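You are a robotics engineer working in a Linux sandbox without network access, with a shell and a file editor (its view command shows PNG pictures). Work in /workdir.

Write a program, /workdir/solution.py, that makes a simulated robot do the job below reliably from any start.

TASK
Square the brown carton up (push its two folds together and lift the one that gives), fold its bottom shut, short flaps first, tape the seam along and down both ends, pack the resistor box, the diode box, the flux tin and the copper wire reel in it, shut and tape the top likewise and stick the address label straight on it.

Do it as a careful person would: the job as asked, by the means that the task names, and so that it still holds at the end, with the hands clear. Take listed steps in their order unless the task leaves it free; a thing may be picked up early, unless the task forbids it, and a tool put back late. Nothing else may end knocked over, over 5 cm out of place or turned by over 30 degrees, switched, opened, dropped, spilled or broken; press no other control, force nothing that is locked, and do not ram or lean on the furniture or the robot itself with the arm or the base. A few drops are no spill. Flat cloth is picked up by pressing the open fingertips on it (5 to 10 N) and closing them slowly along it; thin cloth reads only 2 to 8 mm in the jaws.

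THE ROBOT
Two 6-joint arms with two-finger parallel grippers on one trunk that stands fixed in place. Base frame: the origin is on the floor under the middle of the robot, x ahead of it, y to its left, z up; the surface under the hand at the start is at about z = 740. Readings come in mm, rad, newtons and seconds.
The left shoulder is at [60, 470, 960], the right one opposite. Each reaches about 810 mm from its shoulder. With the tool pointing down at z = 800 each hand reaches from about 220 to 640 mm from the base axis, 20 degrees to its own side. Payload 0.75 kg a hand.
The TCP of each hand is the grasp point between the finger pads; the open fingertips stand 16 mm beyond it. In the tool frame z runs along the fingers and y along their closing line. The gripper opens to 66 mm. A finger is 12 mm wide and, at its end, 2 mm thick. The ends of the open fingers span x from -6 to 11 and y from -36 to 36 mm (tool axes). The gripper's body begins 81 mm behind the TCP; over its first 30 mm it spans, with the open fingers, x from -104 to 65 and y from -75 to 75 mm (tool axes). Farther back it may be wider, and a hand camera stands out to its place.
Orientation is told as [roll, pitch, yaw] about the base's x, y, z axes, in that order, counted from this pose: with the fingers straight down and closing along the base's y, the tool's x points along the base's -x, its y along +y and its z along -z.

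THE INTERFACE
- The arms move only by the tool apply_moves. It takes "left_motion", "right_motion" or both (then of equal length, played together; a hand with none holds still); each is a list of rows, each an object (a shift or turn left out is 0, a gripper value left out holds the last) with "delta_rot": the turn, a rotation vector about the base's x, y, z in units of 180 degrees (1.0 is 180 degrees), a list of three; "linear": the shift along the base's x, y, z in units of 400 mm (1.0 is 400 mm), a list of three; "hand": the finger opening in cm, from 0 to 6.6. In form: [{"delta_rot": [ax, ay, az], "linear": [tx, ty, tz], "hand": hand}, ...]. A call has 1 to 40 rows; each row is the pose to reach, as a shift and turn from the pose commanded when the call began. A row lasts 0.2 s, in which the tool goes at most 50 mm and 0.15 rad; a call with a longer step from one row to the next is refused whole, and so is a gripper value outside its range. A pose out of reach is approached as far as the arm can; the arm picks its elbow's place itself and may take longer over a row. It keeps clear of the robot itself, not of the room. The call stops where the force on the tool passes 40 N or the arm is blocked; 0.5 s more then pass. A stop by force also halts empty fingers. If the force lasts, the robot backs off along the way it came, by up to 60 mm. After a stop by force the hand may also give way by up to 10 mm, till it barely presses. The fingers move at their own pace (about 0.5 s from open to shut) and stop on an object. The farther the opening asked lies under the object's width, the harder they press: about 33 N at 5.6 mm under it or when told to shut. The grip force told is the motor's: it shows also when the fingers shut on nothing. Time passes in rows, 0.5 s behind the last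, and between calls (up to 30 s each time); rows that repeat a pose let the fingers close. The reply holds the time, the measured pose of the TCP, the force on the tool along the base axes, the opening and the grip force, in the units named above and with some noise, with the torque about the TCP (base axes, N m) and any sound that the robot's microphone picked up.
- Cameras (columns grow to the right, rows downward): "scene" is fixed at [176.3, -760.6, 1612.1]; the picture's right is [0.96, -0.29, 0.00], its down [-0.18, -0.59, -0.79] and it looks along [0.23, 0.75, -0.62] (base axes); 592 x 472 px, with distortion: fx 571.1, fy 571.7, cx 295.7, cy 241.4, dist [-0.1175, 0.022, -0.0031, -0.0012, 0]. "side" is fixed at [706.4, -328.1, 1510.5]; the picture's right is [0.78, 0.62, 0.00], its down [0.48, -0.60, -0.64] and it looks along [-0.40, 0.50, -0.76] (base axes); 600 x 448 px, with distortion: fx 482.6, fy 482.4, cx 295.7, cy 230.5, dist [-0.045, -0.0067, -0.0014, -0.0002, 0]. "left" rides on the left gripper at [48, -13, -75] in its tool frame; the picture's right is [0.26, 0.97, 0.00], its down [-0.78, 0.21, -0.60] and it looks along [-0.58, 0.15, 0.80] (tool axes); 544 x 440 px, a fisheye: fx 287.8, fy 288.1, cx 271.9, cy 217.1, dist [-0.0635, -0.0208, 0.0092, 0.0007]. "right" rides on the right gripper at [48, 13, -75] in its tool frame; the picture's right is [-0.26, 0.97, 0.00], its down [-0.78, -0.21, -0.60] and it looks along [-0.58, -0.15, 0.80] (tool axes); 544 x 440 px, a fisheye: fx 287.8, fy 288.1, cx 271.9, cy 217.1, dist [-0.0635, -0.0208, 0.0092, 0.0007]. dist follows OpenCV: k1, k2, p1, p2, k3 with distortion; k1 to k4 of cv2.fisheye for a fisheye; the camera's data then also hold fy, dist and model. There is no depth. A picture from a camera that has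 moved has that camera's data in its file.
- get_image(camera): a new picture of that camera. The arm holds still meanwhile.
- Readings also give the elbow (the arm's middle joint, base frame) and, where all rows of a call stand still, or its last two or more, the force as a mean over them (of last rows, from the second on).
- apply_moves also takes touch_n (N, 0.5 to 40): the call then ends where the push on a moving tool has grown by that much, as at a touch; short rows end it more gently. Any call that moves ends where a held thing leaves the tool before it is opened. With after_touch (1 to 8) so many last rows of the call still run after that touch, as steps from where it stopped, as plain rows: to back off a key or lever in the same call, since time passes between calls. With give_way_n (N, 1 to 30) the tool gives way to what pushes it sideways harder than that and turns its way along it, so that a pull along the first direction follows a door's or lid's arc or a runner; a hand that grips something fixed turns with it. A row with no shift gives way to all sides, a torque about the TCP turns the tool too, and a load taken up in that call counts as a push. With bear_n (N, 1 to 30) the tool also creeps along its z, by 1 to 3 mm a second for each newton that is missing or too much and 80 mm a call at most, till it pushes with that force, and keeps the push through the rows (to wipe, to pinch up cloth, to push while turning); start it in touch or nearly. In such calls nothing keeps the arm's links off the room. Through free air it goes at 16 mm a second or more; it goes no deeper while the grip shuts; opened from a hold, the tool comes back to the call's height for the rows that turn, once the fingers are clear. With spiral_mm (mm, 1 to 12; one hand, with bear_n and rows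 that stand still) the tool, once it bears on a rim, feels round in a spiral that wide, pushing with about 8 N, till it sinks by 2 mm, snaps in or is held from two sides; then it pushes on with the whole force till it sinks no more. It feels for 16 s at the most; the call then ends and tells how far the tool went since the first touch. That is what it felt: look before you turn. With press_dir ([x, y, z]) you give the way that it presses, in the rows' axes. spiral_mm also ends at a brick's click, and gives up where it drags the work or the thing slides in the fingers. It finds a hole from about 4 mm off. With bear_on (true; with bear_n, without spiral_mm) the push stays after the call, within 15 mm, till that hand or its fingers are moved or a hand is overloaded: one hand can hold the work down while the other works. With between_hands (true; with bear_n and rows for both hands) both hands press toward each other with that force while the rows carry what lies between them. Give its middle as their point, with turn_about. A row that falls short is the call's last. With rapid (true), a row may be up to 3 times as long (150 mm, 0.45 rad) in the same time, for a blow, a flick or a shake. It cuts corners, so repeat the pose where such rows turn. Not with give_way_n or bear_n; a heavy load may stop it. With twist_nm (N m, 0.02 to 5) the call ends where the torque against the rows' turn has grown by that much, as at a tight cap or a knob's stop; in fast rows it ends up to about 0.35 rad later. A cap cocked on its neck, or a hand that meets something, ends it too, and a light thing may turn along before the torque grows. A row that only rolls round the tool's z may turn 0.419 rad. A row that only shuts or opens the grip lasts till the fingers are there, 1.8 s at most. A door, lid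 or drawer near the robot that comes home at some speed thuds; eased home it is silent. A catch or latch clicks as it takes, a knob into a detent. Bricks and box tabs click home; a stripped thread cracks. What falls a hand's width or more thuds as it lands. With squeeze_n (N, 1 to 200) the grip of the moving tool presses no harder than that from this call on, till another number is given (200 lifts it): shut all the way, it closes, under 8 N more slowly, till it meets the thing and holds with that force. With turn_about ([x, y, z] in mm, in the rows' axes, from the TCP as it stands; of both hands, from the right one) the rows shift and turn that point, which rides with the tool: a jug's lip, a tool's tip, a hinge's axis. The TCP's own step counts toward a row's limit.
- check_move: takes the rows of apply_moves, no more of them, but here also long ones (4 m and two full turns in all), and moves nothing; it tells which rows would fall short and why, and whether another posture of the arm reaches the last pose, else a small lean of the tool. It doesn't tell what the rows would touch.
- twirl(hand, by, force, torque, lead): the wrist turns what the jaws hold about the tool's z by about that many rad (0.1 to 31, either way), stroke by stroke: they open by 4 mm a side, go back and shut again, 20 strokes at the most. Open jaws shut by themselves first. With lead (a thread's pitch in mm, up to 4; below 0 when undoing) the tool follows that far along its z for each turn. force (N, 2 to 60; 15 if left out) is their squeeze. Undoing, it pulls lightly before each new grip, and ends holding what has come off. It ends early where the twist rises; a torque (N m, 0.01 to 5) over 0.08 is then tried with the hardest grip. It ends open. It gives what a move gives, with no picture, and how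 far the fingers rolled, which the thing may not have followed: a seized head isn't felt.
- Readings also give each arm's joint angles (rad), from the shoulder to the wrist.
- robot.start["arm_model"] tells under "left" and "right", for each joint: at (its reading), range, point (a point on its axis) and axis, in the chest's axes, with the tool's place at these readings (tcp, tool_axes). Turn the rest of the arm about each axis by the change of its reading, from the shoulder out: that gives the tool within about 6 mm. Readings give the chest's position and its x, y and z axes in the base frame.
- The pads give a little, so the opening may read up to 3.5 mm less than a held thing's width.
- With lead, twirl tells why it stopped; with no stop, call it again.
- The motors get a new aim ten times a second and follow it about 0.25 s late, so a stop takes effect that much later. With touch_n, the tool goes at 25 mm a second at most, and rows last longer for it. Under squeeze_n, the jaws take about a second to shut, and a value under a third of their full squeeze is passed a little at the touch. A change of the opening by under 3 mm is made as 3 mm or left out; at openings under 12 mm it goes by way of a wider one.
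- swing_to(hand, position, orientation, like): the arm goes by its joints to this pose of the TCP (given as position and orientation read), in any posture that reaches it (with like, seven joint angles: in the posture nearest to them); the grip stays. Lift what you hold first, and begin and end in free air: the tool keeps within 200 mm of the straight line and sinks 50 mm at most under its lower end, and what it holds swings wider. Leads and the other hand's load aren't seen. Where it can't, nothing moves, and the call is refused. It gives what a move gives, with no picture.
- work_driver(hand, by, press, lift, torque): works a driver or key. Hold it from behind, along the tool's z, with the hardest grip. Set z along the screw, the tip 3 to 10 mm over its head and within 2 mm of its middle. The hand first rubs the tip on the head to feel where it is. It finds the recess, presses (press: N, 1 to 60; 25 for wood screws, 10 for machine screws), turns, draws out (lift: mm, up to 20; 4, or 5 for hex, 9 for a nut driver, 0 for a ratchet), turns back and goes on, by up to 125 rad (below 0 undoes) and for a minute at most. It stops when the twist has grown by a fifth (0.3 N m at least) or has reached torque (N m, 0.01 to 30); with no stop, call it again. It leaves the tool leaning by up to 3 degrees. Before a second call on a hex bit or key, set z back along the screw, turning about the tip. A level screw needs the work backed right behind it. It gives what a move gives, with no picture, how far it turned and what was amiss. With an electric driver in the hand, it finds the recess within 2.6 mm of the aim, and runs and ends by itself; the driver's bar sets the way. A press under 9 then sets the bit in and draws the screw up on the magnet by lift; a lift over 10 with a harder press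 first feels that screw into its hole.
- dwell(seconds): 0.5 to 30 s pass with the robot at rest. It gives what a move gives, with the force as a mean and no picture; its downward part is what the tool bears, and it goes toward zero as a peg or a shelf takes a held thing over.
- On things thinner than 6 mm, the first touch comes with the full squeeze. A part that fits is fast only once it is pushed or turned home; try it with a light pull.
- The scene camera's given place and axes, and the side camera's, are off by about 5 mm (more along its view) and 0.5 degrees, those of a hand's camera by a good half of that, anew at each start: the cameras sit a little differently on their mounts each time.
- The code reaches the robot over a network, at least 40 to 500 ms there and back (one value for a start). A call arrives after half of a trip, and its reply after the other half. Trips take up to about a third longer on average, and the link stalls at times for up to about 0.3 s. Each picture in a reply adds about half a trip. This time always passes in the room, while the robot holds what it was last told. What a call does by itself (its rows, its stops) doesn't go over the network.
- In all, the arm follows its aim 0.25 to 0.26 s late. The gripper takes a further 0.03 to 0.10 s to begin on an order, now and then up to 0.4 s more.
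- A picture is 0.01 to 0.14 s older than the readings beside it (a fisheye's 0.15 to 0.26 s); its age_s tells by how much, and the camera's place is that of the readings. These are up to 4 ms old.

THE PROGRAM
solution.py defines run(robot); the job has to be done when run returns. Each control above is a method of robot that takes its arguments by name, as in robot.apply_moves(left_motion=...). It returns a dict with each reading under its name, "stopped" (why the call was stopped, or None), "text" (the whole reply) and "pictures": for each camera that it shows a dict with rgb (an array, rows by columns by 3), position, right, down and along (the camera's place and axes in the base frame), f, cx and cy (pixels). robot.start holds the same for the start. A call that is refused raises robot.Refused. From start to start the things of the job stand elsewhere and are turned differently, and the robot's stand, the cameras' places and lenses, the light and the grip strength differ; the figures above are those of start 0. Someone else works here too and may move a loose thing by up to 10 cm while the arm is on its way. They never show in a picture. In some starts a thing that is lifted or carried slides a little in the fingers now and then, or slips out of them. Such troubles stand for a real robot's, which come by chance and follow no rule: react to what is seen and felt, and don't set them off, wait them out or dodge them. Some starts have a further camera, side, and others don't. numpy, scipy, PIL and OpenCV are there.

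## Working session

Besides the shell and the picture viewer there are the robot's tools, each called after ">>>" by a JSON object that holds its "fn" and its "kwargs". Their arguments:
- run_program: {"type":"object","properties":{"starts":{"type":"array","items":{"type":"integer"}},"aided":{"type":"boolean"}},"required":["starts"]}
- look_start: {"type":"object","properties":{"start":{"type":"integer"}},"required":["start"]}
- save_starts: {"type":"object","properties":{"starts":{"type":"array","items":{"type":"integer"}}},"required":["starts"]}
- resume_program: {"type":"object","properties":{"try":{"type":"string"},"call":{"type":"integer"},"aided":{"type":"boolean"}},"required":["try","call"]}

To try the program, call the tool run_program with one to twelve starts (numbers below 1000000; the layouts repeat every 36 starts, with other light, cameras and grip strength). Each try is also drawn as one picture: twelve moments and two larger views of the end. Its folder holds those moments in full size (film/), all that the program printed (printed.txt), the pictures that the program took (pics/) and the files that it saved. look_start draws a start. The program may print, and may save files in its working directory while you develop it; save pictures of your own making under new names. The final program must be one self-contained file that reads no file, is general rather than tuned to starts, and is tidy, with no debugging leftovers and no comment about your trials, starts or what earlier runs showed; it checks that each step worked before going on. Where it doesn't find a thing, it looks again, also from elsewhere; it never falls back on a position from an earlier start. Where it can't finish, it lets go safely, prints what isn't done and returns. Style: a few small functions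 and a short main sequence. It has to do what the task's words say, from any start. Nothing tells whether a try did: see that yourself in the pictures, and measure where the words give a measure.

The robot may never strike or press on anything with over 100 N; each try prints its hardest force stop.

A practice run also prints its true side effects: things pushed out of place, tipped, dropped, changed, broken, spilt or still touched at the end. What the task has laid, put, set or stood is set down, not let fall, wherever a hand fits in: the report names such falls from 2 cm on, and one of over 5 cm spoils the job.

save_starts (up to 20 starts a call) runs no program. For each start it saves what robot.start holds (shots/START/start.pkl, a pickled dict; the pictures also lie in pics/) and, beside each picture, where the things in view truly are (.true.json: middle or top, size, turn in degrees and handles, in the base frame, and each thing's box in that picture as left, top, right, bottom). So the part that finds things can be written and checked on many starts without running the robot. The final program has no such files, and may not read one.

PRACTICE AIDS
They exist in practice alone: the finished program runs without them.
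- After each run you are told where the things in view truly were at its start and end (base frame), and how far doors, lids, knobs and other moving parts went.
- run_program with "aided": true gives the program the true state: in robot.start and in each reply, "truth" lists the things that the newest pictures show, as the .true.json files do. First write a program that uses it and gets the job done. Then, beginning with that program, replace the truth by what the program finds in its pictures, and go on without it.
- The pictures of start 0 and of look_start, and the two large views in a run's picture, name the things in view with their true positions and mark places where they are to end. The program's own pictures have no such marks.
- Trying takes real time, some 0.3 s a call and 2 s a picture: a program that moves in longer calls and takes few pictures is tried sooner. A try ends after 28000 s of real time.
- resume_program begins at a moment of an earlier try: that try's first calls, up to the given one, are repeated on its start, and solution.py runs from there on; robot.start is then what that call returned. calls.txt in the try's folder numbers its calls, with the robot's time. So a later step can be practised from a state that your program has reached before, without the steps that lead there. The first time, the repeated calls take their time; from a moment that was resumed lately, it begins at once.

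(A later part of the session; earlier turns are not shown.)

```bash
cd /workdir; sed -n 451,900p src/p4_steps.py; cat src/p5_main.py
```

```text
    expect(g)
    if find_carton(g).shape['far'] < 42:
        box = beside(g.carton, RIGHT)
        fold(g, lambda angle, off: {LEFT: on_flap(box, 'far', angle, off, aim(-90, 20), 58, -48)}, 0, 105, 0)
        expect(g, far=55)
        require(find_carton(g).shape['far'] > 42, 'the far one springs back')
    crease(g, 'far')
    unclamp(g, g.right)


def push_shorts(g, box):
    def station(angle, off):
        radius = np.interp(angle, (0, 60, 100), (62, 58, 48))
        return {LEFT: on_flap(box, 'far', angle, off, aim(0, -10), radius),
                RIGHT: on_flap(box, 'near', angle, off, aim(28, 60), radius)}

    fold(g, station, min(box.shape['near'], box.shape['far']), 108, 0)
    expect(g, near=max(56, box.shape['near']), far=max(56, box.shape['far']))


@step('fold the short flaps', tries=4)
def fold_shorts(g):
    box = find_carton(g)
    if min(box.shape['near'], box.shape['far']) < 45:
        push_shorts(g, box)
    for seconds, flap in itertools.product((5, 30), ('far', 'near')):
        if find_carton(g).shape[flap] < 87:
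            crease(g, flap, seconds)
    box = find_carton(g)
    require(min(box.shape['near'], box.shape['far']) > 82, 'they spring back')


@step('fold the long flaps')
def fold_longs(g):
    box = find_carton(g)

    def station(angle, off):
        radius = np.interp(angle, (0, 90), (62, 46))
        return {LEFT: on_flap(box, 'left', angle, off, aim(-90, 28), radius, -45),
                RIGHT: on_flap(box, 'right', angle, off, aim(62, 62), radius, -45)}

    fold(g, station, min(box.shape['left'], box.shape['right']), 100, 60)
    expect(g, left=47, right=47)
    box = find_carton(g)
    require(min(box.shape['left'], box.shape['right']) > 38, 'they spring back')


# ---------------------------------------------------------------- moving the carton about

def on_wall(hand, box, roll, lean, inward):
    """Both fingertips on a long wall, their line rolled in it, the tool leaning up off its normal."""
    R = turn(Y, roll) @ aim(-90 * SIDE[hand], 90 - lean)
    return box.pose((0, SIDE[hand] * (79 - inward + 5.5 * sin(lean)), 0), R, vec(3.5, 0, 16))


def squeeze(g, box, force):
    g.left.push, g.right.push = -force * box.R[:, 1], force * box.R[:, 1]


def sidestep(box, y, yaw):
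    """The carton moved square to its long walls till its middle is at y, and turned."""
    way = turn(Z, (box.yaw + yaw) / 2) @ Y
    return Place(box.p + way * (y - box.p[1]) / way[1], yaw, **box.shape)


def shove(g, box, goal):
    """Push the carton to the right by its left wall."""
    def pose(place, inward):
        return raised(on_wall(LEFT, place, 0, 50, inward), 10)

    g.travel({LEFT: raised(pose(box, -35), 90)}, OPEN)
    g.left.go(pose(box, -20), exact=True)
    g.left.go(pose(box, 0), pose(goal, 0), mm=7, hold=1)
    g.left.go(pose(goal, -25), raised(pose(goal, -40), 90), mm=15)
    g.carton = goal


def steer(g, box, goal):
    """Lead the carton between both hands."""
    def station(place, inward, up=10):
        return raised({LEFT: on_wall(LEFT, place, 15, 50, inward),
                       RIGHT: on_wall(RIGHT, place, -place.yaw, 50, inward)}, up)

    g.travel(station(box, -35, 100), OPEN)
    g.go(station(box, -20), exact=True)
    squeeze(g, box, 3)
    g.go(station(box, 1), station(goal, 1), mm=6, rad=0.04, hold=1)
    squeeze(g, box, 0)
    g.go(station(goal, -25), station(goal, -45, 110), mm=15)
    g.carton = goal


def sweep(g, box, goal, wall, side):
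    """Push the carton to one side by a wall at that y, reaching down from above."""
    def pose(place, back, z):
        R = aim(-90, -8 if side > 0 else 20)
        return place.pose((0, wall - side * back, z), R, vec(9 if side > 0 else -2, 0, 16))

    g.travel({LEFT: pose(box, 30, 150)}, OPEN)
    g.left.go(pose(box, 22, 70), exact=True)
    g.left.go(pose(box, 16, 28), pose(box, 0, 28), pose(goal, 0, 28), mm=9, hold=1)
    g.left.go(pose(goal, 22, 40), pose(goal, 30, 150), mm=15)
    g.carton = goal


def nudge(g, box, way):
    """Push the carton along its length by an end wall."""
    end = -np.sign(way)

    def pose(out, z):
        return box.pose((end * (114 + out), 0, z), aim(90 + 90 * end, 15), vec(-2, 0, 16))

    g.travel({LEFT: pose(35, 140)}, OPEN)
    g.left.go(pose(20, 60), exact=True)
    g.left.go(pose(14, 15), pose(0, 15), pose(-abs(way), 15), mm=8, hold=1)
    g.left.go(pose(25 - abs(way), 30), pose(40 - abs(way), 140), mm=15)
    g.carton = box.shifted(way)


@step('set the carton straight', tries=4)
def line_up(g):
    box = find_carton(g)
    if box.p[1] > 215:
        shove(g, box, sidestep(box, 195, box.yaw))
        box = find_carton(g)
    ahead = sidestep(box, 186, 35).p[0] - 378
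    if abs(ahead) > 11:
        nudge(g, box, -ahead * cos((box.yaw + 35) / 2))
        box = find_carton(g)
    if abs(box.p[1] - 186) > 10 or abs(box.yaw - 35) > 4:
        steer(g, box, sidestep(box, 186, 35))
        box = find_carton(g)
    require(abs(box.p[1] - 186) < 14 and abs(box.yaw - 35) < 6, 'it does not follow')


@step('tip the carton over')
def tip_over(g):
    """Pinch the carton by its long walls and roll it onto an end wall, its open top to the robot."""
    box = find_carton(g)
    if box.shape['lie'] == 'on end':
        return
    if abs(box.yaw) > 6:
        steer(g, box, sidestep(box, 200, 0))
    box = find_carton(g).shifted(-20, 0, 14)
    keys = np.array([(*box.p, box.yaw, 0), (*box.p + 20 * Z, box.yaw, 0), (410, 200, 962, 0, 10),
                     (410, 200, 962, 0, 75), (410, 200, 910, 0, 90), (410, 200, 872, 0, 90)])

    def station(key, inward, up=0):
        return {hand: on_wall(hand, Place(key[:3] + up * Z, key[3]), key[4], 5 - key[4] / 18, inward)
                for hand in HANDS}

    g.travel(station(keys[0], -30))
    g.go(station(keys[0], -12), width={LEFT: OPEN, RIGHT: 0}, hold=2, exact=True)
    squeeze(g, box, 8)
    g.go(station(keys[0], 3), mm=4, hold=2)
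    g.go(*[station(a + (b - a) * t, 3) for a, b in zip(keys, keys[1:]) for t in (1 / 3, 2 / 3, 1)],
         mm=8, rad=0.06, hold=1)
    squeeze(g, box, 0)
    g.carton = carton_at((396, 200, 854), 0, lie='on end', closed=True, shear=87)
    g.go(station(keys[-1], -15), mm=4)
    g.go(station(keys[-1], -60, 160))
    require(find_carton(g).shape['lie'] == 'on end', 'it has slipped back')


@step('stand the carton on its bottom')
def stand_on_bottom(g):
    if find_carton(g).shape['lie'] == 'on end':
        stand_up(g, vec(-96, 0, 112), 10, carton_at((385, 182, 792.5), 32, closed=True, shear=92), 0)
        unclamp(g, g.left)
    require(find_carton(g).shape['lie'] == 'standing', 'it has slipped back')


# ---------------------------------------------------------------- packing

@step('open the long flaps wide')
def splay(g):
    box = find_carton(g)

    def station(angle, off):
        return {LEFT: on_flap(box, 'left', angle, -off, aim(0, -10), 56),
                RIGHT: on_flap(box, 'right', angle, -off, aim(5, 45), 56)}

    start = max(box.shape['left'], box.shape['right'])
    g.travel(raised(station(start, 28), 70), 0)
    g.go(raised(station(start, 28), 35), exact=True)
    g.go(station(start, 25), *[station(angle, 3) for angle in np.linspace(start, -100, 11)], mm=6, hold=10)
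    g.go(station(-70, 8), station(-50, 8), raised(station(-40, 20), 70), mm=10)
    expect(g, left=-50, right=-50)
    box = find_carton(g)
    require(max(box.shape['left'], box.shape['right']) < -40, 'they spring back')


@step('move the open carton')
def haul(g, y, yaw):
    box = find_carton(g)
    side = np.sign(y - box.p[1])
    sweep(g, box, sidestep(box, y, yaw), 75 * side, side)
    require(abs(find_carton(g).p[1] - y) < 15, 'it does not follow')


# Each good's place along the carton, out of the short flaps' sweep, and the long wall that it goes to.
SLOTS = dict(zip(GOODS, ((-34, -1), (34, -1), (-40, 1), (27, 1))))


def pack(g, name):
    (length, width, height), (x, side), box = GOODS[name], SLOTS[name], find_carton(g)
    pick(g, g.left, name)
    tip = x, side * (76 - length / 2 + (length - width) / 3), 748 + height - 14 - box.p[2]
    set_down(g.left, box.pose(tip, turn(Y, -10 * np.sign(x)) @ aim(90 * side - 12 * (side > 0), 20)), 190)
    expect(g)


@step('pack the goods', tries=6)
def pack_goods(g):
    def room(name):
        return min(best_grasp(LEFT, g.known[name], obstacles(g, name))[0], 2)

    while unpacked(g):
        find_goods(g)
        name = max(g.known, key=room)
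        if room(name) < 0:
            park(g, name)
        pack(g, name)


def pack_all(g):
    splay(g)
    haul(g, 285, 5)
    pack_goods(g)
    haul(g, 184, 30)


# ---------------------------------------------------------------- taping

def hold_down(g, box):
    """Press both long flaps shut with the right hand's open fingertips."""
    pose = box.pose((-20, 0, 55), aim(25, 45), vec(7, 0, 16))
    g.travel({RIGHT: raised(pose, 80)}, 65)
    g.right.go(raised(pose, 55), exact=True)
    g.right.go(raised(pose, 2), mm=8)
    g.right.go(raised(pose, -3), push=(0, 0, -14), hold=3)
    g.holding.add(RIGHT)
    expect(g, left=90, right=90)


def take_gun(g):
    """Grip the handle, raise the gun on its nose and let it swing in the jaws till it hangs down."""
    gun, arm = find_gun(g), g.left
    g.gun_home = g.gun_home or gun
    g.travel({LEFT: gun.pose((-88, -39, 160), aim(0, 0))}, 45)
    arm.go(gun.pose((-88, -19, 21), aim(0, 0)), exact=True)
    arm.go(gun.pose((-88, -19, -8), aim(0, 0)), mm=10, exact=True)
    arm.grip(0)
    require(17 < arm.width() < 27, 'the handle is not in the fingers')
    arm.weight = 3
    arm.go(*[gun.pose(vec(138, -19, -29) + turn(Y, angle) @ (-226, 0, 37), aim(0, np.interp(angle, (10, 50), (0, 20))),
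                      np.zeros(3)) for angle in (10, 20, 30, 40, 50, 60, 68)], mm=15)
    arm.weight, g.grip = 4.5, hanging(88)
    arm.go((vec(480, 500, 1100), aim(-15, 20)), (vec(440, 400, 1190), aim(-55, 35)), mm=20)
    tilt = 56
    for _ in range(4):
        arm.go((vec(440, 400, 1200), aim(-55, tilt)), mm=20, hold=2)
        arm.go((vec(470, 380, 1190), aim(-63, tilt - 24)), mm=20, exact=True)
        angle = find_gun_in_hand(g)[0]
        if angle > 118:
            return
        tilt += min(123 - angle, 12)
    raise Setback('the tape gun does not swing round')


def put_gun_back(g):
    """Set the gun on its nose and lay it down where it was first taken from."""
    arm, home = g.left, g.gun_home
    if g.grip is None or arm.width() < 15:
        g.grip = None
        return
    with contextlib.suppress(Setback):
        arm.rise(1000, g.grip[1])
    arm.go((vec(440, 400, 1190), aim(-45, g.grip[0] - 87)), mm=20)
    with contextlib.suppress(Setback):
        find_gun_in_hand(g)
    angle, roller = g.grip
    reach, steep = gun_axes(angle).T @ (roller - TIP), max(76, angle - 47)

    def pose(slope, up=0):
        tip = vec(160, -51, up - 29) + turn(Y, slope) @ (vec(-11, 0, 29) - reach)
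        return home.pose(np.maximum(tip, (-200, -200, -20)), aim(0, (angle - steep) * min(1, slope / 60)))

    arm.go(pose(steep, 100), pose(steep, 25), mm=20, exact=True)
    arm.weight = 1
    arm.go(pose(steep, -4), mm=6, hold=2)
    arm.go(*[pose(slope, -4 * (slope > 40)) for slope in (70, 60, 50, 35, 20, 10, 0)], mm=8, hold=1)
    arm.weight, g.grip = 0, None
    arm.grip(45)
    arm.shift(0, -10, 150)


def roll_tape(g, box):
    """One pass: up the far wall, along the seam and down the near wall, then cut."""
    arm, top = g.left, box.shifted(z=55)

    def pose(x, z, lean, y=0):
        """The roller's place from the middle of the top, and the gun's lean."""
        angle, roller = g.grip
        return top.pose((x, y, z), turn(Y, lean) @ np.array([-Z, X, -Y]).T @ gun_axes(angle).T, roller)

    def roll(*points, **options):
        g.sounds = ''
        arm.go(*[pose(*point) for point in points], **options)
        return g.sounds.count('rip')

    def roll_wall(end, lean, heights, rips):
        """Press harder each time till the tape is heard; the gun yields, so the roller runs 20 mm lower than told."""
        for depth in (44, 54, 64):
            rips -= roll(*[(end * (125 - depth), z + 20, lean) for z in heights], mm=3.5, hold=2)
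            if rips <= 0:
                return

    arm.lever = g.grip[1]
    roll((145, 20, 17, 100), (140, -35, 17, 45), (135, -50, 17), mm=20, exact=True)
    find_gun_in_hand(g)
    roll((120, -52, 17), mm=5)
    roll_wall(1, 17, (-58, -58, -58, -8), 3)
    roll((90, 30, 15), (84, 31, 14), (74, 18, 14), mm=3.5, hold=1)
    laid = roll((72, 9, 14), push=(0, 0, -10), mm=4, hold=3) + roll((30, 9, 10), mm=5, hold=1)
    require(laid >= 2, 'the tape does not catch')
    side = top.pose((-20, -60, 0), aim(55, 48))
    g.right.shift(z=25, push=(0, 0, 0))
    g.right.go(raised(side, 25), width=20, exact=True)
    g.right.go(raised(side, 2), mm=6)
    g.right.go(raised(side, -3), push=(0, 0, -16), hold=3)
    roll((-40, 9, -5), (-112, 9, -18), mm=5, hold=1)
    roll((-122, 16, -30), (-138, 8, -56), push=(0, 0, 0), mm=5, hold=1)
    roll((-138, -5, -56), exact=True)
    find_gun_in_hand(g)
    roll((-120, -5, -56), mm=4)
    roll_wall(-1, -56, (-14, -14, -14, -56), 1)
    roll((-105, -48, -38), mm=4, rad=0.04, hold=2)
    roll((-150, -45, -38), mm=5, hold=1)
    roll((-160, 35, -33), mm=8)
    roll((-140, 85, -20, 40), mm=15)
    arm.lever = TIP


@step('tape the seam', tries=5)
def tape(g):
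    if g.carton.shape['left'] == 90 and not len(untaped(g)):
        return
    line_up(g)
    hold_down(g, g.carton)
    box = find_carton(g)
    take_gun(g)
    roll_tape(g, box)
    g.right.shift(0, -30, 60, push=(0, 0, 0))
    g.holding.clear()
    g.right.travel(REST[RIGHT])
    put_gun_back(g)
    expect(g)
    require(not len(untaped(g)), 'the tape does not cover the seam and both ends')


def shut(g):
    fold_shorts(g)
    fold_longs(g)
    tape(g)


# ---------------------------------------------------------------- the label

def label_pose(label, back=0, x=0, z=0):
    """The right hand's flat pinch on the free end of a label, at a slant to its length."""
    slant, tilt = label.shape['slant'], np.interp(z, (70, 100), (20, 10))
    return label.pose((x - 42 - back * cos(slant), -15 - back * sin(slant), z), turn(Y, tilt) @ aim(slant, 90, -90))


def take_label(g, label):
    g.travel({})
    g.right.swing(label_pose(label, 64, 0, 120), -1)
    g.right.go(label_pose(label, 53, 0, 15), width=24, exact=True)
    g.right.go(label_pose(label, 31, 0, 3), mm=6, exact=True)
    g.right.go(label_pose(label), mm=5, exact=True)
    g.right.grip(0)
    g.right.go(*[label_pose(label, 0, x, z) for x, z in ((-5, 8), (-12, 25), (-25, 50), (-40, 90), (-40, 130))], mm=6)


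def lay_label(g, spot):
    """Lower the label till its far end sticks, hold that down, let go and press the near end."""
    def finger(x, z):
        return spot.pose((x, 0, z), aim(-80, 10))

    g.right.go(label_pose(spot, 0, 12, 95), label_pose(spot, 0, 12, 70), exact=True)
    g.right.go(*[label_pose(spot, 0, x, z) for x, z in ((12, 55), (8, 40), (4, 25), (1, 12), (0, 8))], mm=4, hold=1)
    g.left.travel(finger(25, 100), 40)
    g.left.go(finger(25, 25), exact=True)
    g.left.go(finger(25, -2), push=(0, 0, -8), mm=5, hold=3)
    g.right.grip(12)
    g.right.go(label_pose(spot, 39, 0, 8), mm=4)
    g.right.go(label_pose(spot, 108, 0, 60), label_pose(spot, 135, 0, 140))
    g.left.go(finger(25, 15), finger(-35, 15), push=(0, 0, 0))
    g.left.go(finger(-35, -2), push=(0, 0, -8), mm=5, hold=3)
    g.left.go(finger(-35, 100), push=(0, 0, 0))
    g.right.swing(REST[RIGHT], 1)


@step('stick the label on')
def stick_label(g):
    box, label = find_carton(g), find_label(g)
    slant = min(45, np.interp(label.p[1], (-40, 40), (17, 45)) - label.yaw)
    take_label(g, label.shifted(slant=slant))
    lay_label(g, box.shifted(0, -32, 54, slant=slant))
    if abs(find_stuck_label(g).yaw - box.yaw) > 8:
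        raise Unfinished('stick the label on straight')


# ---------------------------------------------------------------- the job

JOB = (calibrate, clear_table, square_up, stand_on_top, push_shorts_singly, shut, tip_over, stand_on_bottom,
       pack_all, shut, stick_label)


def run(robot):
    g = Rig(robot)
    try:
        for arm in g.arms.values():
            arm.anchor()
        for stage in JOB:
            stage(g)
        g.travel({})
    except (Setback, Unfinished) as what:
        withdraw(g)
        print(f'Not done: {what}, and all that comes after it.')
```

>>> {"fn": "run_program", "kwargs": {"starts": [0,8,11,14,15,18,21,23,24,25,26,27], "aided": true}}

```text
start 0: the program ran to its end; ended at 1879 s after 935 calls; force stops 0; side effects: none; picture: runs/096_start0/film.png
truly, at the start (base frame, mm): resistor box middle [322.0, 143.0, 755.0], turned 92.0 degrees; brown carton inside top [443.0, 332.0, 818.0], turned -81.0 degrees; diode box middle [362.0, 37.0, 754.0], turned -105.0 degrees; flux tin middle [406.0, -71.0, 753.0], turned -173.0 degrees; copper wire reel middle [324.0, -79.0, 756.0], turned 95.0 degrees; address label middle [490.0, -16.0, 815.0], turned -94.0 degrees; brown carton left bottom flap middle [398.0, 360.0, 748.0], turned to 0.0 degrees (shut 90.0, open 0.0); brown carton front bottom flap middle [400.0, 325.0, 742.0], turned to 0.0 degrees (shut 90.0, open 0.0); brown carton left wall middle [482.0, 373.0, 748.0], turned to 2.0 degrees (shut 90.0, open 0.0); red tape gun middle [452.0, 548.0, 769.0], turned 3.0 degrees; black banana plug middle [329.0, -192.0, 746.0], turned 90.0 degrees; label feeder middle [516.0, -18.0, 777.0], turned -94.0 degrees; blue banana plug middle [391.0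, -189.0, 746.0], turned 90.0 degrees; green banana plug middle [298.0, -225.0, 746.0], turned 90.0 degrees; red banana plug middle [360.0, -227.0, 746.0], turned 90.0 degrees; brown carton back bottom flap middle [422.0, 177.0, 751.0], turned to 0.0 degrees (shut 90.0, open 0.0)
truly, at the end (base frame, mm): brown carton middle [431.0, 123.0, 792.0], turned -147.0 degrees; address label middle [401.0, 159.0, 845.0], turned -57.0 degrees; green banana plug middle [298.0, -225.0, 746.0], turned 90.0 degrees; red banana plug middle [360.0, -227.0, 746.0], turned 90.0 degrees; black banana plug middle [329.0, -192.0, 746.0], turned 90.0 degrees; brown carton back top flap middle [363.0, 217.0, 843.0], turned to 90.1 degrees (shut 90.0, open 0.0); blue banana plug middle [391.0, -189.0, 746.0], turned 90.0 degrees; yellow banana plug middle [422.0, -223.0, 746.0], turned 90.0 degrees; brown carton back wall middle [342.0, 249.0, 792.0], turned to 92.6 degrees (shut 90.0, open 0.0); brown carton left top flap middle [450.0, 225.0, 834.0], turned to 97.9 degrees (shut 90.0, open 0.0); red tape gun middle [451.0, 544.0, 769.0], turned 2.0 degrees; brown carton front top flap middle [410.0, 155.0, 843.0], turned to 90.5 degrees (shut 90.0, open 0.0); brown carton right top flap middle [323.0, 147.0, 834.0], turned to 97.5 degrees (shut 90.0, open 0.0); brown carton left wall middle [481.0, 246.0, 792.0], turned to 87.4 degrees (shut 90.0, open 0.0); brown carton right wall middle [292.0, 126.0, 792.0], turned to 87.4 degrees (shut 90.0, open 0.0); wiring chart middle [687.0, -390.0, 894.0], turned -90.0 degrees
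truly, parts that move: brown carton left bottom flap turns from 90 (shut) to 0 (open) degrees: 0 at the start, 0 to 163.6 on the way, 89.7 at the end; brown carton front bottom flap turns from 90 (shut) to 0 (open) degrees: 0 at the start, -1.5 to 90.5 on the way, 90 at the end; brown carton left wall turns from 90 (shut) to 0 (open) degrees: 2 at the start, 2 to 135 on the way, 87.4 at the end; brown carton back bottom flap turns from 90 (shut) to 0 (open) degrees: 0 at the start, -7.2 to 90.5 on the way, 90 at the end; brown carton right bottom flap turns from 90 (shut) to 0 (open) degrees: -0 at the start, -0 to 162.9 on the way, 89.7 at the end; brown carton right wall turns from 90 (shut) to 0 (open) degrees: 2 at the start, 2 to 135 on the way, 87.4 at the end; brown carton back wall turns from 90 (shut) to 0 (open) degrees: 178 at the start, 45 to 178 on the way, 92.6 at the end; brown carton back top flap turns from 90 (shut) to 0 (open) degrees: 0 at the start, -96.5 to 90.6 on the way, 90.1 at the end
434 rips [3, 1, 3, 5, 2, 2]
460 bare []
668 pack the goods: a finger has come down on it
878 rips [5, 1, 2, 5, 1, 4]
903 bare []
935 DONE t1878

start 8: the program ran to its end; ended at 1735 s after 769 calls; force stops 0; side effects: none; picture: runs/096_start8/film.png
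truly, at the start (base frame, mm): resistor box middle [318.0, 65.0, 755.0], turned -17.0 degrees; brown carton inside top [385.0, 353.0, 818.0], turned -95.0 degrees; diode box middle [423.0, 25.0, 754.0], turned -166.0 degrees; flux tin middle [453.0, -61.0, 753.0], turned 81.0 degrees; copper wire reel middle [332.0, -50.0, 756.0], turned 75.0 degrees; address label middle [565.0, -47.0, 815.0], turned -84.0 degrees; brown carton left bottom flap middle [348.0, 392.0, 748.0], turned to 0.0 degrees (shut 90.0, open 0.0); brown carton left wall middle [433.0, 384.0, 748.0], turned to 2.0 degrees (shut 90.0, open 0.0); brown carton front bottom flap middle [341.0, 357.0, 742.0], turned to 0.0 degrees (shut 90.0, open 0.0); black banana plug middle [329.0, -192.0, 746.0], turned 90.0 degrees; brown carton right bottom flap middle [328.0, 173.0, 744.0], turned to -0.0 degrees (shut 90.0, open 0.0); brown carton left top flap middle [517.0, 376.0, 748.0], turned to 0.0 degrees (shut 90.0, open 0.0); blue banana plug middle [391.0, -189.0, 746.0], turned 90.0 degrees; brown carton front top flap middle [518.0, 341.0, 742.0], turned to 0.0 degrees (shut 90.0, open 0.0); green banana plug middle [298.0, -225.0, 746.0], turned 90.0 degrees; brown carton back bottom flap middle [327.0, 208.0, 751.0], turned to 0.0 degrees (shut 90.0, open 0.0)
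truly, at the end (base frame, mm): brown carton middle [423.0, 126.0, 792.0], turned -146.0 degrees; address label middle [394.0, 163.0, 845.0], turned -55.0 degrees; green banana plug middle [298.0, -225.0, 746.0], turned 90.0 degrees; red banana plug middle [360.0, -227.0, 746.0], turned 90.0 degrees; black banana plug middle [329.0, -192.0, 746.0], turned 90.0 degrees; brown carton back top flap middle [353.0, 218.0, 843.0], turned to 90.1 degrees (shut 90.0, open 0.0); blue banana plug middle [391.0, -189.0, 746.0], turned 90.0 degrees; yellow banana plug middle [422.0, -223.0, 746.0], turned 90.0 degrees; brown carton left top flap middle [439.0, 228.0, 834.0], turned to 97.1 degrees (shut 90.0, open 0.0); brown carton back wall middle [331.0, 250.0, 792.0], turned to 92.5 degrees (shut 90.0, open 0.0); red tape gun middle [439.0, 549.0, 769.0], turned 1.0 degrees; brown carton front top flap middle [402.0, 158.0, 843.0], turned to 90.5 degrees (shut 90.0, open 0.0); brown carton left wall middle [469.0, 251.0, 792.0], turned to 87.5 degrees (shut 90.0, open 0.0); brown carton right top flap middle [315.0, 148.0, 835.0], turned to 95.8 degrees (shut 90.0, open 0.0); brown carton right wall middle [285.0, 125.0, 792.0], turned to 87.5 degrees (shut 90.0, open 0.0); wiring chart middle [687.0, -390.0, 894.0], turned -90.0 degrees
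truly, parts that move: brown carton left bottom flap turns from 90 (shut) to 0 (open) degrees: 0 at the start, 0 to 162.3 on the way, 89.7 at the end; brown carton left wall turns from 90 (shut) to 0 (open) degrees: 2 at the start, 2 to 135 on the way, 87.5 at the end; brown carton front bottom flap turns from 90 (shut) to 0 (open) degrees: 0 at the start, -1.5 to 90.5 on the way, 90 at the end; brown carton right bottom flap turns from 90 (shut) to 0 (open) degrees: -0 at the start, -0 to 164.6 on the way, 89.7 at the end; brown carton left top flap turns from 90 (shut) to 0 (open) degrees: 0 at the start, -6.2 to 161.6 on the way, 97.1 at the end; brown carton front top flap turns from 90 (shut) to 0 (open) degrees: 0 at the start, -93.5 to 90.5 on the way, 90.5 at the end; brown carton back bottom flap turns from 90 (shut) to 0 (open) degrees: 0 at the start, -7.3 to 90.6 on the way, 90 at the end; brown carton back wall turns from 90 (shut) to 0 (open) degrees: 178 at the start, 45 to 178 on the way, 92.5 at the end
342 rips [3, 1, 3, 5, 2, 2]
367 bare []
715 rips [3, 1, 2, 5, 2, 3]
741 bare []
769 DONE t1734

start 11: the program ran to its end; ended at 1749 s after 970 calls; force stops 0; side effects: none; picture: runs/096_start11/film.png
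truly, at the start (base frame, mm): resistor box middle [330.0, 131.0, 755.0], turned -6.0 degrees; brown carton inside top [471.0, 393.0, 818.0], turned -90.0 degrees; diode box middle [440.0, 62.0, 754.0], turned 129.0 degrees; flux tin middle [408.0, -56.0, 753.0], turned -114.0 degrees; copper wire reel middle [310.0, -6.0, 756.0], turned -13.0 degrees; address label middle [550.0, 47.0, 815.0], turned -80.0 degrees; black banana plug middle [329.0, -142.0, 746.0], turned 90.0 degrees; blue banana plug middle [391.0, -139.0, 746.0], turned 90.0 degrees; green banana plug middle [298.0, -175.0, 746.0], turned 90.0 degrees; red banana plug middle [360.0, -177.0, 746.0], turned 90.0 degrees; yellow banana plug middle [422.0, -173.0, 746.0], turned 90.0 degrees; brown carton front bottom flap middle [426.0, 392.0, 742.0], turned to 0.0 degrees (shut 90.0, open 0.0); brown carton right bottom flap middle [432.0, 207.0, 744.0], turned to -0.0 degrees (shut 90.0, open 0.0); brown carton left bottom flap middle [430.0, 428.0, 748.0], turned to 0.0 degrees (shut 90.0, open 0.0); brown carton back bottom flap middle [427.0, 243.0, 751.0], turned to 0.0 degrees (shut 90.0, open 0.0); label feeder middle [575.0, 51.0, 777.0], turned -80.0 degrees
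truly, at the end (base frame, mm): brown carton middle [416.0, 121.0, 792.0], turned -147.0 degrees; brown carton inside top [374.0, 185.0, 748.0], turned -147.0 degrees; copper wire reel middle [365.0, 231.0, 762.0], turned -128.0 degrees; address label middle [550.0, 47.0, 815.0], turned -80.0 degrees; brown carton front top flap middle [399.0, 146.0, 867.0], turned to 52.0 degrees (shut 90.0, open 0.0); brown carton back top flap middle [343.0, 222.0, 867.0], turned to 51.3 degrees (shut 90.0, open 0.0); brown carton right top flap middle [308.0, 145.0, 835.0], turned to 96.7 degrees (shut 90.0, open 0.0); brown carton right wall middle [277.0, 123.0, 792.0], turned to 87.5 degrees (shut 90.0, open 0.0); brown carton left top flap middle [434.0, 222.0, 835.0], turned to 96.9 degrees (shut 90.0, open 0.0); brown carton back wall middle [327.0, 247.0, 792.0], turned to 92.5 degrees (shut 90.0, open 0.0); brown carton back bottom flap middle [348.0, 214.0, 742.0], turned to 90.0 degrees (shut 90.0, open 0.0); brown carton left wall middle [465.0, 244.0, 792.0], turned to 87.5 degrees (shut 90.0, open 0.0); brown carton left bottom flap middle [434.0, 222.0, 745.0], turned to 89.7 degrees (shut 90.0, open 0.0); label feeder middle [575.0, 51.0, 777.0], turned -80.0 degrees; red tape gun middle [488.0, 599.0, 789.0], turned -29.0 degrees; black banana plug middle [329.0, -142.0, 746.0], turned 90.0 degrees
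truly, parts that move: brown carton front bottom flap turns from 90 (shut) to 0 (open) degrees: 0 at the start, -1.4 to 90.6 on the way, 90 at the end; brown carton right bottom flap turns from 90 (shut) to 0 (open) degrees: -0 at the start, -0 to 161.4 on the way, 89.7 at the end; brown carton left bottom flap turns from 90 (shut) to 0 (open) degrees: 0 at the start, 0 to 167.8 on the way, 89.7 at the end; brown carton back bottom flap turns from 90 (shut) to 0 (open) degrees: 0 at the start, -6.6 to 90.5 on the way, 90 at the end; brown carton right wall turns from 90 (shut) to 0 (open) degrees: 2 at the start, 2 to 135 on the way, 87.5 at the end; brown carton left wall turns from 90 (shut) to 0 (open) degrees: 2 at the start, 2 to 135 on the way, 87.5 at the end; brown carton back wall turns from 90 (shut) to 0 (open) degrees: 178 at the start, 45 to 178 on the way, 92.5 at the end; brown carton left top flap turns from 90 (shut) to 0 (open) degrees: 0 at the start, -6.7 to 163.6 on the way, 96.9 at the end
124 move the flux tin out of the way: stopped in row 5 (left hand): the held thing left the tool; the commanded pose is now the measured one
427 rips [3, 1, 3, 5, 2, 2]
438 tape the seam: stopped in row 14 (left hand): the held thing left the tool; the commanded pose is now the measured one
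458 bare []
782 tape the seam: the tape gun is not to be seen
806 bare [ 0  1  2  3  4  5  7  9 10 11 13 14 15 16 17 18]
828 tape the seam: the tape gun is not to be seen
852 bare [ 0  1  2  3  4  5  7  9 10 11 13 14 15 16 17 18]
873 tape the seam: the tape gun is not to be seen
897 bare [ 0  1  2  3  4  5  6  8  9 10 11 12 13 14 15 16 17 18]
917 tape the seam: the tape gun is not to be seen
941 bare [ 0  1  2  3  4  5  7  8 10 11 12 13 14 15 16 17 18]
964 tape the seam: the tape gun is not to be seen
970 Not done: tape the seam stage 13

start 14: the program ran to its end; ended at 1579 s after 796 calls; force stops 0; side effects: none; picture: runs/096_start14/film.png
truly, at the start (base frame, mm): resistor box middle [314.0, 34.0, 755.0], turned -155.0 degrees; brown carton inside top [334.0, 362.0, 818.0], turned -82.0 degrees; diode box middle [443.0, 73.0, 754.0], turned -96.0 degrees; flux tin middle [428.0, -26.0, 753.0], turned 62.0 degrees; copper wire reel middle [306.0, -54.0, 756.0], turned 167.0 degrees; address label middle [555.0, 65.0, 815.0], turned -79.0 degrees; blue banana plug middle [391.0, -139.0, 746.0], turned 90.0 degrees; black banana plug middle [329.0, -142.0, 746.0], turned 90.0 degrees; brown carton right bottom flap middle [320.0, 173.0, 744.0], turned to -0.0 degrees (shut 90.0, open 0.0); brown carton left bottom flap middle [289.0, 391.0, 748.0], turned to 0.0 degrees (shut 90.0, open 0.0); red banana plug middle [360.0, -177.0, 746.0], turned 90.0 degrees; green banana plug middle [298.0, -175.0, 746.0], turned 90.0 degrees; yellow banana plug middle [422.0, -173.0, 746.0], turned 90.0 degrees; brown carton right wall middle [404.0, 185.0, 744.0], turned to 2.0 degrees (shut 90.0, open 0.0); brown carton left wall middle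 [373.0, 403.0, 748.0], turned to 2.0 degrees (shut 90.0, open 0.0); brown carton front bottom flap middle [290.0, 355.0, 742.0], turned to 0.0 degrees (shut 90.0, open 0.0)
truly, at the end (base frame, mm): brown carton middle [438.0, 124.0, 792.0], turned -147.0 degrees; address label middle [412.0, 159.0, 845.0], turned -56.0 degrees; green banana plug middle [298.0, -175.0, 746.0], turned 90.0 degrees; red banana plug middle [360.0, -177.0, 746.0], turned 90.0 degrees; brown carton back top flap middle [369.0, 216.0, 843.0], turned to 90.2 degrees (shut 90.0, open 0.0); black banana plug middle [329.0, -142.0, 746.0], turned 90.0 degrees; yellow banana plug middle [422.0, -173.0, 746.0], turned 90.0 degrees; brown carton left top flap middle [456.0, 225.0, 836.0], turned to 94.9 degrees (shut 90.0, open 0.0); blue banana plug middle [391.0, -139.0, 746.0], turned 90.0 degrees; brown carton back wall middle [348.0, 248.0, 792.0], turned to 92.6 degrees (shut 90.0, open 0.0); red tape gun middle [427.0, 564.0, 769.0], turned 6.0 degrees; brown carton front top flap middle [417.0, 156.0, 843.0], turned to 90.5 degrees (shut 90.0, open 0.0); brown carton left wall middle [486.0, 248.0, 792.0], turned to 87.4 degrees (shut 90.0, open 0.0); brown carton right top flap middle [331.0, 146.0, 835.0], turned to 96.4 degrees (shut 90.0, open 0.0); wiring chart middle [687.0, -340.0, 894.0], turned -90.0 degrees; brown carton right wall middle [300.0, 124.0, 792.0], turned to 87.4 degrees (shut 90.0, open 0.0)
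truly, parts that move: brown carton right bottom flap turns from 90 (shut) to 0 (open) degrees: -0 at the start, -0 to 167.4 on the way, 89.7 at the end; brown carton left bottom flap turns from 90 (shut) to 0 (open) degrees: 0 at the start, 0 to 163.1 on the way, 89.7 at the end; brown carton right wall turns from 90 (shut) to 0 (open) degrees: 2 at the start, 2 to 135 on the way, 87.4 at the end; brown carton left wall turns from 90 (shut) to 0 (open) degrees: 2 at the start, 2 to 135 on the way, 87.4 at the end; brown carton front bottom flap turns from 90 (shut) to 0 (open) degrees: 0 at the start, -3.5 to 90.5 on the way, 90 at the end; brown carton back bottom flap turns from 90 (shut) to 0 (open) degrees: 0 at the start, -7.1 to 90.6 on the way, 90 at the end; brown carton back wall turns from 90 (shut) to 0 (open) degrees: 178 at the start, 45 to 178 on the way, 92.6 at the end; brown carton left top flap turns from 90 (shut) to 0 (open) degrees: 0 at the start, -7.2 to 159.3 on the way, 94.9 at the end
357 rips [3, 1, 2, 5, 2, 2]
384 bare []
738 rips [4, 1, 1, 5, 2, 3]
764 bare []
796 DONE t1578

start 15: the program ran to its end; ended at 1900 s after 892 calls; force stops 0; side effects: pc carton back top is still touched; pc carton front top is still touched; picture: runs/096_start15/film.png
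truly, at the start (base frame, mm): resistor box middle [300.0, -3.0, 755.0], turned 63.0 degrees; brown carton inside top [414.0, 323.0, 818.0], turned -98.0 degrees; diode box middle [398.0, -7.0, 754.0], turned -88.0 degrees; flux tin middle [393.0, -95.0, 753.0], turned 74.0 degrees; copper wire reel middle [286.0, -109.0, 756.0], turned -88.0 degrees; address label middle [504.0, -41.0, 815.0], turned -86.0 degrees; brown carton right bottom flap middle [347.0, 146.0, 744.0], turned to -0.0 degrees (shut 90.0, open 0.0); black banana plug middle [279.0, -192.0, 746.0], turned 90.0 degrees; brown carton back bottom flap middle [349.0, 181.0, 751.0], turned to 0.0 degrees (shut 90.0, open 0.0); blue banana plug middle [341.0, -189.0, 746.0], turned 90.0 degrees; brown carton right wall middle [431.0, 133.0, 744.0], turned to 2.0 degrees (shut 90.0, open 0.0); label feeder middle [530.0, -39.0, 777.0], turned -86.0 degrees; brown carton back wall middle [437.0, 168.0, 751.0], turned to 178.0 degrees (shut 90.0, open 0.0); brown carton left bottom flap middle [380.0, 364.0, 748.0], turned to 0.0 degrees (shut 90.0, open 0.0); red banana plug middle [310.0, -227.0, 746.0], turned 90.0 degrees; green banana plug middle [248.0, -225.0, 746.0], turned 90.0 degrees
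truly, at the end (base frame, mm): brown carton middle [423.0, 122.0, 792.0], turned -146.0 degrees; address label middle [504.0, -41.0, 815.0], turned -86.0 degrees; brown carton back top flap middle [354.0, 214.0, 843.0], turned to 90.5 degrees (shut 90.0, open 0.0); brown carton front top flap middle [402.0, 153.0, 843.0], turned to 90.5 degrees (shut 90.0, open 0.0); brown carton right top flap middle [315.0, 144.0, 833.0], turned to 99.3 degrees (shut 90.0, open 0.0); brown carton left top flap middle [440.0, 224.0, 834.0], turned to 97.8 degrees (shut 90.0, open 0.0); brown carton back wall middle [333.0, 246.0, 792.0], turned to 92.6 degrees (shut 90.0, open 0.0); brown carton right wall middle [285.0, 122.0, 792.0], turned to 87.4 degrees (shut 90.0, open 0.0); brown carton left wall middle [471.0, 246.0, 792.0], turned to 87.4 degrees (shut 90.0, open 0.0); red tape gun middle [454.0, 517.0, 789.0], turned 7.0 degrees; label feeder middle [530.0, -39.0, 777.0], turned -86.0 degrees; blue banana plug middle [341.0, -189.0, 746.0], turned 90.0 degrees; black banana plug middle [279.0, -192.0, 746.0], turned 90.0 degrees; yellow banana plug middle [372.0, -223.0, 746.0], turned 90.0 degrees; red banana plug middle [310.0, -227.0, 746.0], turned 90.0 degrees; green banana plug middle [248.0, -225.0, 746.0], turned 90.0 degrees
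truly, parts that move: brown carton right bottom flap turns from 90 (shut) to 0 (open) degrees: -0 at the start, -0 to 165.2 on the way, 89.7 at the end; brown carton back bottom flap turns from 90 (shut) to 0 (open) degrees: 0 at the start, -7.7 to 90.6 on the way, 90 at the end; brown carton right wall turns from 90 (shut) to 0 (open) degrees: 2 at the start, 2 to 135 on the way, 87.4 at the end; brown carton back wall turns from 90 (shut) to 0 (open) degrees: 178 at the start, 45 to 178 on the way, 92.6 at the end; brown carton left bottom flap turns from 90 (shut) to 0 (open) degrees: 0 at the start, 0 to 162.8 on the way, 89.7 at the end; brown carton right top flap turns from 90 (shut) to 0 (open) degrees: -0 at the start, -0 to 165.3 on the way, 99.3 at the end; brown carton back top flap turns from 90 (shut) to 0 (open) degrees: 0 at the start, -95 to 90.6 on the way, 90.5 at the end; brown carton front bottom flap turns from 90 (shut) to 0 (open) degrees: 0 at the start, -1.5 to 90.5 on the way, 90 at the end
98 move the diode box out of the way: a finger has come down on it
118 move the diode box out of the way: a finger has come down on it
375 rips [4, 1, 2, 5, 2, 3]
384 tape the seam: stopped in row 14 (left hand): the held thing left the tool; the commanded pose is now the measured one
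400 bare []
716 tape the seam: the tape gun is not to be seen
740 bare [ 0  1  2  3  4  5  6  7  8  9 10 11 13 14 15 16 17 18]
760 tape the seam: the tape gun is not to be seen
784 bare [ 0  1  2  3  4  5  6  7  8 10 11 13 14 15 16 17 18]
804 tape the seam: the tape gun is not to be seen
828 bare [ 0  1  2  3  4  5  6  7  8 10 11 13 14 15 16 17 18]
848 tape the seam: the tape gun is not to be seen
872 bare [ 0  1  2  3  4  5  6  7  9 10 11 13 14 15 16 17 18]
892 tape the seam: the tape gun is not to be seen
892 Not done: QUIT stage 13

start 18: the program ran to its end; ended at 1495 s after 740 calls; force stops 0; side effects: none; picture: runs/096_start18/film.png
truly, at the start (base frame, mm): resistor box middle [325.0, 7.0, 755.0], turned -105.0 degrees; brown carton inside top [364.0, 343.0, 818.0], turned -98.0 degrees; diode box middle [444.0, 5.0, 754.0], turned 0.0 degrees; flux tin middle [417.0, -90.0, 753.0], turned -132.0 degrees; copper wire reel middle [336.0, -118.0, 756.0], turned -172.0 degrees; address label middle [542.0, -64.0, 815.0], turned -73.0 degrees; brown carton left wall middle [413.0, 372.0, 748.0], turned to 2.0 degrees (shut 90.0, open 0.0); brown carton left bottom flap middle [329.0, 383.0, 748.0], turned to 0.0 degrees (shut 90.0, open 0.0); brown carton front bottom flap middle [320.0, 349.0, 742.0], turned to 0.0 degrees (shut 90.0, open 0.0); brown carton left top flap middle [497.0, 360.0, 748.0], turned to 0.0 degrees (shut 90.0, open 0.0); brown carton front top flap middle [496.0, 324.0, 742.0], turned to 0.0 degrees (shut 90.0, open 0.0); brown carton back wall middle [387.0, 188.0, 751.0], turned to 178.0 degrees (shut 90.0, open 0.0); brown carton back bottom flap middle [299.0, 201.0, 751.0], turned to 0.0 degrees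 (shut 90.0, open 0.0); brown carton back top flap middle [475.0, 176.0, 751.0], turned to 0.0 degrees (shut 90.0, open 0.0); brown carton right wall middle [382.0, 153.0, 744.0], turned to 2.0 degrees (shut 90.0, open 0.0); brown carton right bottom flap middle [298.0, 165.0, 744.0], turned to -0.0 degrees (shut 90.0, open 0.0)
truly, at the end (base frame, mm): brown carton middle [412.0, 124.0, 792.0], turned -147.0 degrees; address label middle [384.0, 160.0, 845.0], turned -56.0 degrees; green banana plug middle [298.0, -225.0, 746.0], turned 90.0 degrees; red banana plug middle [360.0, -227.0, 746.0], turned 90.0 degrees; black banana plug middle [329.0, -192.0, 746.0], turned 90.0 degrees; brown carton back top flap middle [343.0, 217.0, 843.0], turned to 90.2 degrees (shut 90.0, open 0.0); blue banana plug middle [391.0, -189.0, 746.0], turned 90.0 degrees; yellow banana plug middle [422.0, -223.0, 746.0], turned 90.0 degrees; brown carton left top flap middle [429.0, 226.0, 834.0], turned to 97.1 degrees (shut 90.0, open 0.0); brown carton back wall middle [322.0, 249.0, 792.0], turned to 92.5 degrees (shut 90.0, open 0.0); brown carton front top flap middle [391.0, 156.0, 843.0], turned to 90.5 degrees (shut 90.0, open 0.0); brown carton left wall middle [460.0, 248.0, 792.0], turned to 87.5 degrees (shut 90.0, open 0.0); brown carton right top flap middle [304.0, 147.0, 835.0], turned to 96.3 degrees (shut 90.0, open 0.0); red tape gun middle [493.0, 542.0, 769.0], turned -4.0 degrees; brown carton right wall middle [274.0, 125.0, 792.0], turned to 87.5 degrees (shut 90.0, open 0.0)
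truly, parts that move: brown carton left wall turns from 90 (shut) to 0 (open) degrees: 2 at the start, 2 to 135 on the way, 87.5 at the end; brown carton left bottom flap turns from 90 (shut) to 0 (open) degrees: 0 at the start, 0 to 165.9 on the way, 89.7 at the end; brown carton front bottom flap turns from 90 (shut) to 0 (open) degrees: 0 at the start, -1.5 to 90.5 on the way, 90 at the end; brown carton left top flap turns from 90 (shut) to 0 (open) degrees: 0 at the start, -5.2 to 163 on the way, 97.1 at the end; brown carton front top flap turns from 90 (shut) to 0 (open) degrees: 0 at the start, -95.6 to 90.5 on the way, 90.5 at the end; brown carton back wall turns from 90 (shut) to 0 (open) degrees: 178 at the start, 45 to 178 on the way, 92.5 at the end; brown carton back bottom flap turns from 90 (shut) to 0 (open) degrees: 0 at the start, -7.6 to 90.5 on the way, 90 at the end; brown carton back top flap turns from 90 (shut) to 0 (open) degrees: 0 at the start, -97.2 to 90.5 on the way, 90.2 at the end
330 rips [4, 1, 3, 5, 2, 2]
355 bare []
686 rips [4, 1, 1, 5, 2, 4, 1]
711 bare []
740 DONE t1494

start 21: the program ran to its end; ended at 1739 s after 897 calls; force stops 0; side effects: none; picture: runs/096_start21/film.png
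truly, at the start (base frame, mm): resistor box middle [304.0, 41.0, 755.0], turned -77.0 degrees; brown carton inside top [455.0, 350.0, 818.0], turned -116.0 degrees; diode box middle [466.0, -55.0, 754.0], turned 100.0 degrees; flux tin middle [580.0, 101.0, 753.0], turned 154.0 degrees; copper wire reel middle [313.0, -118.0, 756.0], turned 109.0 degrees; address label middle [560.0, -25.0, 815.0], turned -110.0 degrees; brown carton front bottom flap middle [415.0, 369.0, 742.0], turned to 0.0 degrees (shut 90.0, open 0.0); brown carton left bottom flap middle [433.0, 399.0, 748.0], turned to 0.0 degrees (shut 90.0, open 0.0); brown carton back bottom flap middle [350.0, 234.0, 751.0], turned to 0.0 degrees (shut 90.0, open 0.0); brown carton right bottom flap middle [338.0, 200.0, 744.0], turned to -0.0 degrees (shut 90.0, open 0.0); brown carton left wall middle [510.0, 362.0, 748.0], turned to 2.0 degrees (shut 90.0, open 0.0); brown carton back wall middle [430.0, 195.0, 751.0], turned to 178.0 degrees (shut 90.0, open 0.0); wiring chart middle [687.0, -390.0, 894.0], turned -90.0 degrees; red tape gun middle [459.0, 541.0, 769.0], turned 0.0 degrees; brown carton right wall middle [415.0, 163.0, 744.0], turned to 2.0 degrees (shut 90.0, open 0.0); brown carton left top flap middle [587.0, 326.0, 748.0], turned to 0.0 degrees (shut 90.0, open 0.0)
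truly, at the end (base frame, mm): brown carton middle [425.0, 121.0, 792.0], turned -146.0 degrees; resistor box middle [373.0, 142.0, 761.0], turned -55.0 degrees; copper wire reel middle [373.0, 224.0, 762.0], turned -122.0 degrees; address label middle [400.0, 154.0, 845.0], turned -55.0 degrees; green banana plug middle [298.0, -225.0, 746.0], turned 90.0 degrees; red banana plug middle [360.0, -227.0, 746.0], turned 90.0 degrees; black banana plug middle [329.0, -192.0, 746.0], turned 90.0 degrees; blue banana plug middle [390.0, -192.0, 746.0], turned 67.0 degrees; yellow banana plug middle [422.0, -223.0, 746.0], turned 90.0 degrees; brown carton back top flap middle [355.0, 213.0, 843.0], turned to 90.2 degrees (shut 90.0, open 0.0); brown carton left top flap middle [441.0, 222.0, 834.0], turned to 97.0 degrees (shut 90.0, open 0.0); brown carton back wall middle [334.0, 245.0, 792.0], turned to 92.6 degrees (shut 90.0, open 0.0); red tape gun middle [458.0, 541.0, 769.0], turned 0.0 degrees; brown carton left wall middle [472.0, 245.0, 792.0], turned to 87.4 degrees (shut 90.0, open 0.0); brown carton front top flap middle [403.0, 152.0, 843.0], turned to 90.5 degrees (shut 90.0, open 0.0); brown carton right top flap middle [317.0, 143.0, 835.0], turned to 96.9 degrees (shut 90.0, open 0.0)
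truly, parts that move: brown carton front bottom flap turns from 90 (shut) to 0 (open) degrees: 0 at the start, 0 to 90.5 on the way, 90 at the end; brown carton left bottom flap turns from 90 (shut) to 0 (open) degrees: 0 at the start, 0 to 164.5 on the way, 89.7 at the end; brown carton back bottom flap turns from 90 (shut) to 0 (open) degrees: 0 at the start, -6.8 to 90.5 on the way, 90 at the end; brown carton right bottom flap turns from 90 (shut) to 0 (open) degrees: -0 at the start, -0 to 164.9 on the way, 89.7 at the end; brown carton left wall turns from 90 (shut) to 0 (open) degrees: 2 at the start, 2 to 135 on the way, 87.4 at the end; brown carton back wall turns from 90 (shut) to 0 (open) degrees: 178 at the start, 45 to 178 on the way, 92.6 at the end; brown carton right wall turns from 90 (shut) to 0 (open) degrees: 2 at the start, 2 to 135 on the way, 87.4 at the end; brown carton left top flap turns from 90 (shut) to 0 (open) degrees: 0 at the start, -9.5 to 162.5 on the way, 97 at the end
261 stand the carton on its top flaps: the carton is not to be seen
443 rips [3, 1, 2, 5, 2, 2]
470 bare []
837 rips [4, 1, 2, 5, 2, 3]
862 bare []
897 DONE t1739

start 23: the program ran to its end; ended at 1923 s after 881 calls; force stops 0; side effects: none; picture: runs/096_start23/film.png
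truly, at the start (base frame, mm): resistor box middle [306.0, 105.0, 755.0], turned -119.0 degrees; brown carton inside top [478.0, 312.0, 818.0], turned -79.0 degrees; diode box middle [409.0, 62.0, 754.0], turned 116.0 degrees; flux tin middle [431.0, -81.0, 753.0], turned -70.0 degrees; copper wire reel middle [317.0, -64.0, 756.0], turned -94.0 degrees; address label middle [538.0, -31.0, 815.0], turned -120.0 degrees; brown carton left bottom flap middle [432.0, 339.0, 748.0], turned to 0.0 degrees (shut 90.0, open 0.0); brown carton right bottom flap middle [473.0, 123.0, 744.0], turned to -0.0 degrees (shut 90.0, open 0.0); brown carton left wall middle [515.0, 355.0, 748.0], turned to 2.0 degrees (shut 90.0, open 0.0); brown carton back bottom flap middle [462.0, 157.0, 751.0], turned to 0.0 degrees (shut 90.0, open 0.0); brown carton front bottom flap middle [435.0, 304.0, 742.0], turned to 0.0 degrees (shut 90.0, open 0.0); label feeder middle [560.0, -44.0, 777.0], turned -120.0 degrees; red tape gun middle [466.0, 557.0, 769.0], turned -1.0 degrees; blue banana plug middle [391.0, -189.0, 746.0], turned 90.0 degrees; black banana plug middle [329.0, -192.0, 746.0], turned 90.0 degrees; brown carton left top flap middle [599.0, 371.0, 748.0], turned to 0.0 degrees (shut 90.0, open 0.0)
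truly, at the end (base frame, mm): brown carton middle [422.0, 121.0, 792.0], turned -146.0 degrees; address label middle [399.0, 153.0, 845.0], turned -56.0 degrees; green banana plug middle [298.0, -225.0, 746.0], turned 90.0 degrees; red banana plug middle [360.0, -227.0, 746.0], turned 90.0 degrees; black banana plug middle [329.0, -192.0, 746.0], turned 90.0 degrees; brown carton back top flap middle [353.0, 213.0, 843.0], turned to 90.2 degrees (shut 90.0, open 0.0); blue banana plug middle [391.0, -189.0, 746.0], turned 90.0 degrees; yellow banana plug middle [422.0, -223.0, 746.0], turned 90.0 degrees; brown carton left top flap middle [440.0, 223.0, 833.0], turned to 99.1 degrees (shut 90.0, open 0.0); brown carton back wall middle [332.0, 245.0, 792.0], turned to 92.5 degrees (shut 90.0, open 0.0); brown carton left wall middle [470.0, 245.0, 792.0], turned to 87.5 degrees (shut 90.0, open 0.0); brown carton front top flap middle [401.0, 153.0, 843.0], turned to 90.6 degrees (shut 90.0, open 0.0); red tape gun middle [471.0, 554.0, 769.0], turned -1.0 degrees; brown carton right top flap middle [315.0, 143.0, 833.0], turned to 98.5 degrees (shut 90.0, open 0.0); brown carton right wall middle [284.0, 121.0, 792.0], turned to 87.5 degrees (shut 90.0, open 0.0); wiring chart middle [687.0, -390.0, 894.0], turned -90.0 degrees
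truly, parts that move: brown carton left bottom flap turns from 90 (shut) to 0 (open) degrees: 0 at the start, 0 to 165.8 on the way, 89.7 at the end; brown carton right bottom flap turns from 90 (shut) to 0 (open) degrees: -0 at the start, -0 to 165.4 on the way, 89.7 at the end; brown carton left wall turns from 90 (shut) to 0 (open) degrees: 2 at the start, 2 to 135 on the way, 87.5 at the end; brown carton back bottom flap turns from 90 (shut) to 0 (open) degrees: 0 at the start, -8.7 to 90.6 on the way, 90 at the end; brown carton front bottom flap turns from 90 (shut) to 0 (open) degrees: 0 at the start, -1.5 to 90.6 on the way, 90 at the end; brown carton left top flap turns from 90 (shut) to 0 (open) degrees: 0 at the start, -9.4 to 165.3 on the way, 99.1 at the end; brown carton right wall turns from 90 (shut) to 0 (open) degrees: 2 at the start, 2 to 135 on the way, 87.5 at the end; brown carton back wall turns from 90 (shut) to 0 (open) degrees: 178 at the start, 45 to 178 on the way, 92.5 at the end
257 stand the carton on its top flaps: the carton is not to be seen
433 rips [2, 4, 1, 1, 2, 5, 2, 2]
459 bare []
823 rips [3, 1, 1, 2, 1, 4, 2, 3]
848 bare []
881 DONE t1922

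start 24: the program ran to its end; ended at 590 s after 287 calls; force stops 0; side effects: none; picture: runs/096_start24/film.png
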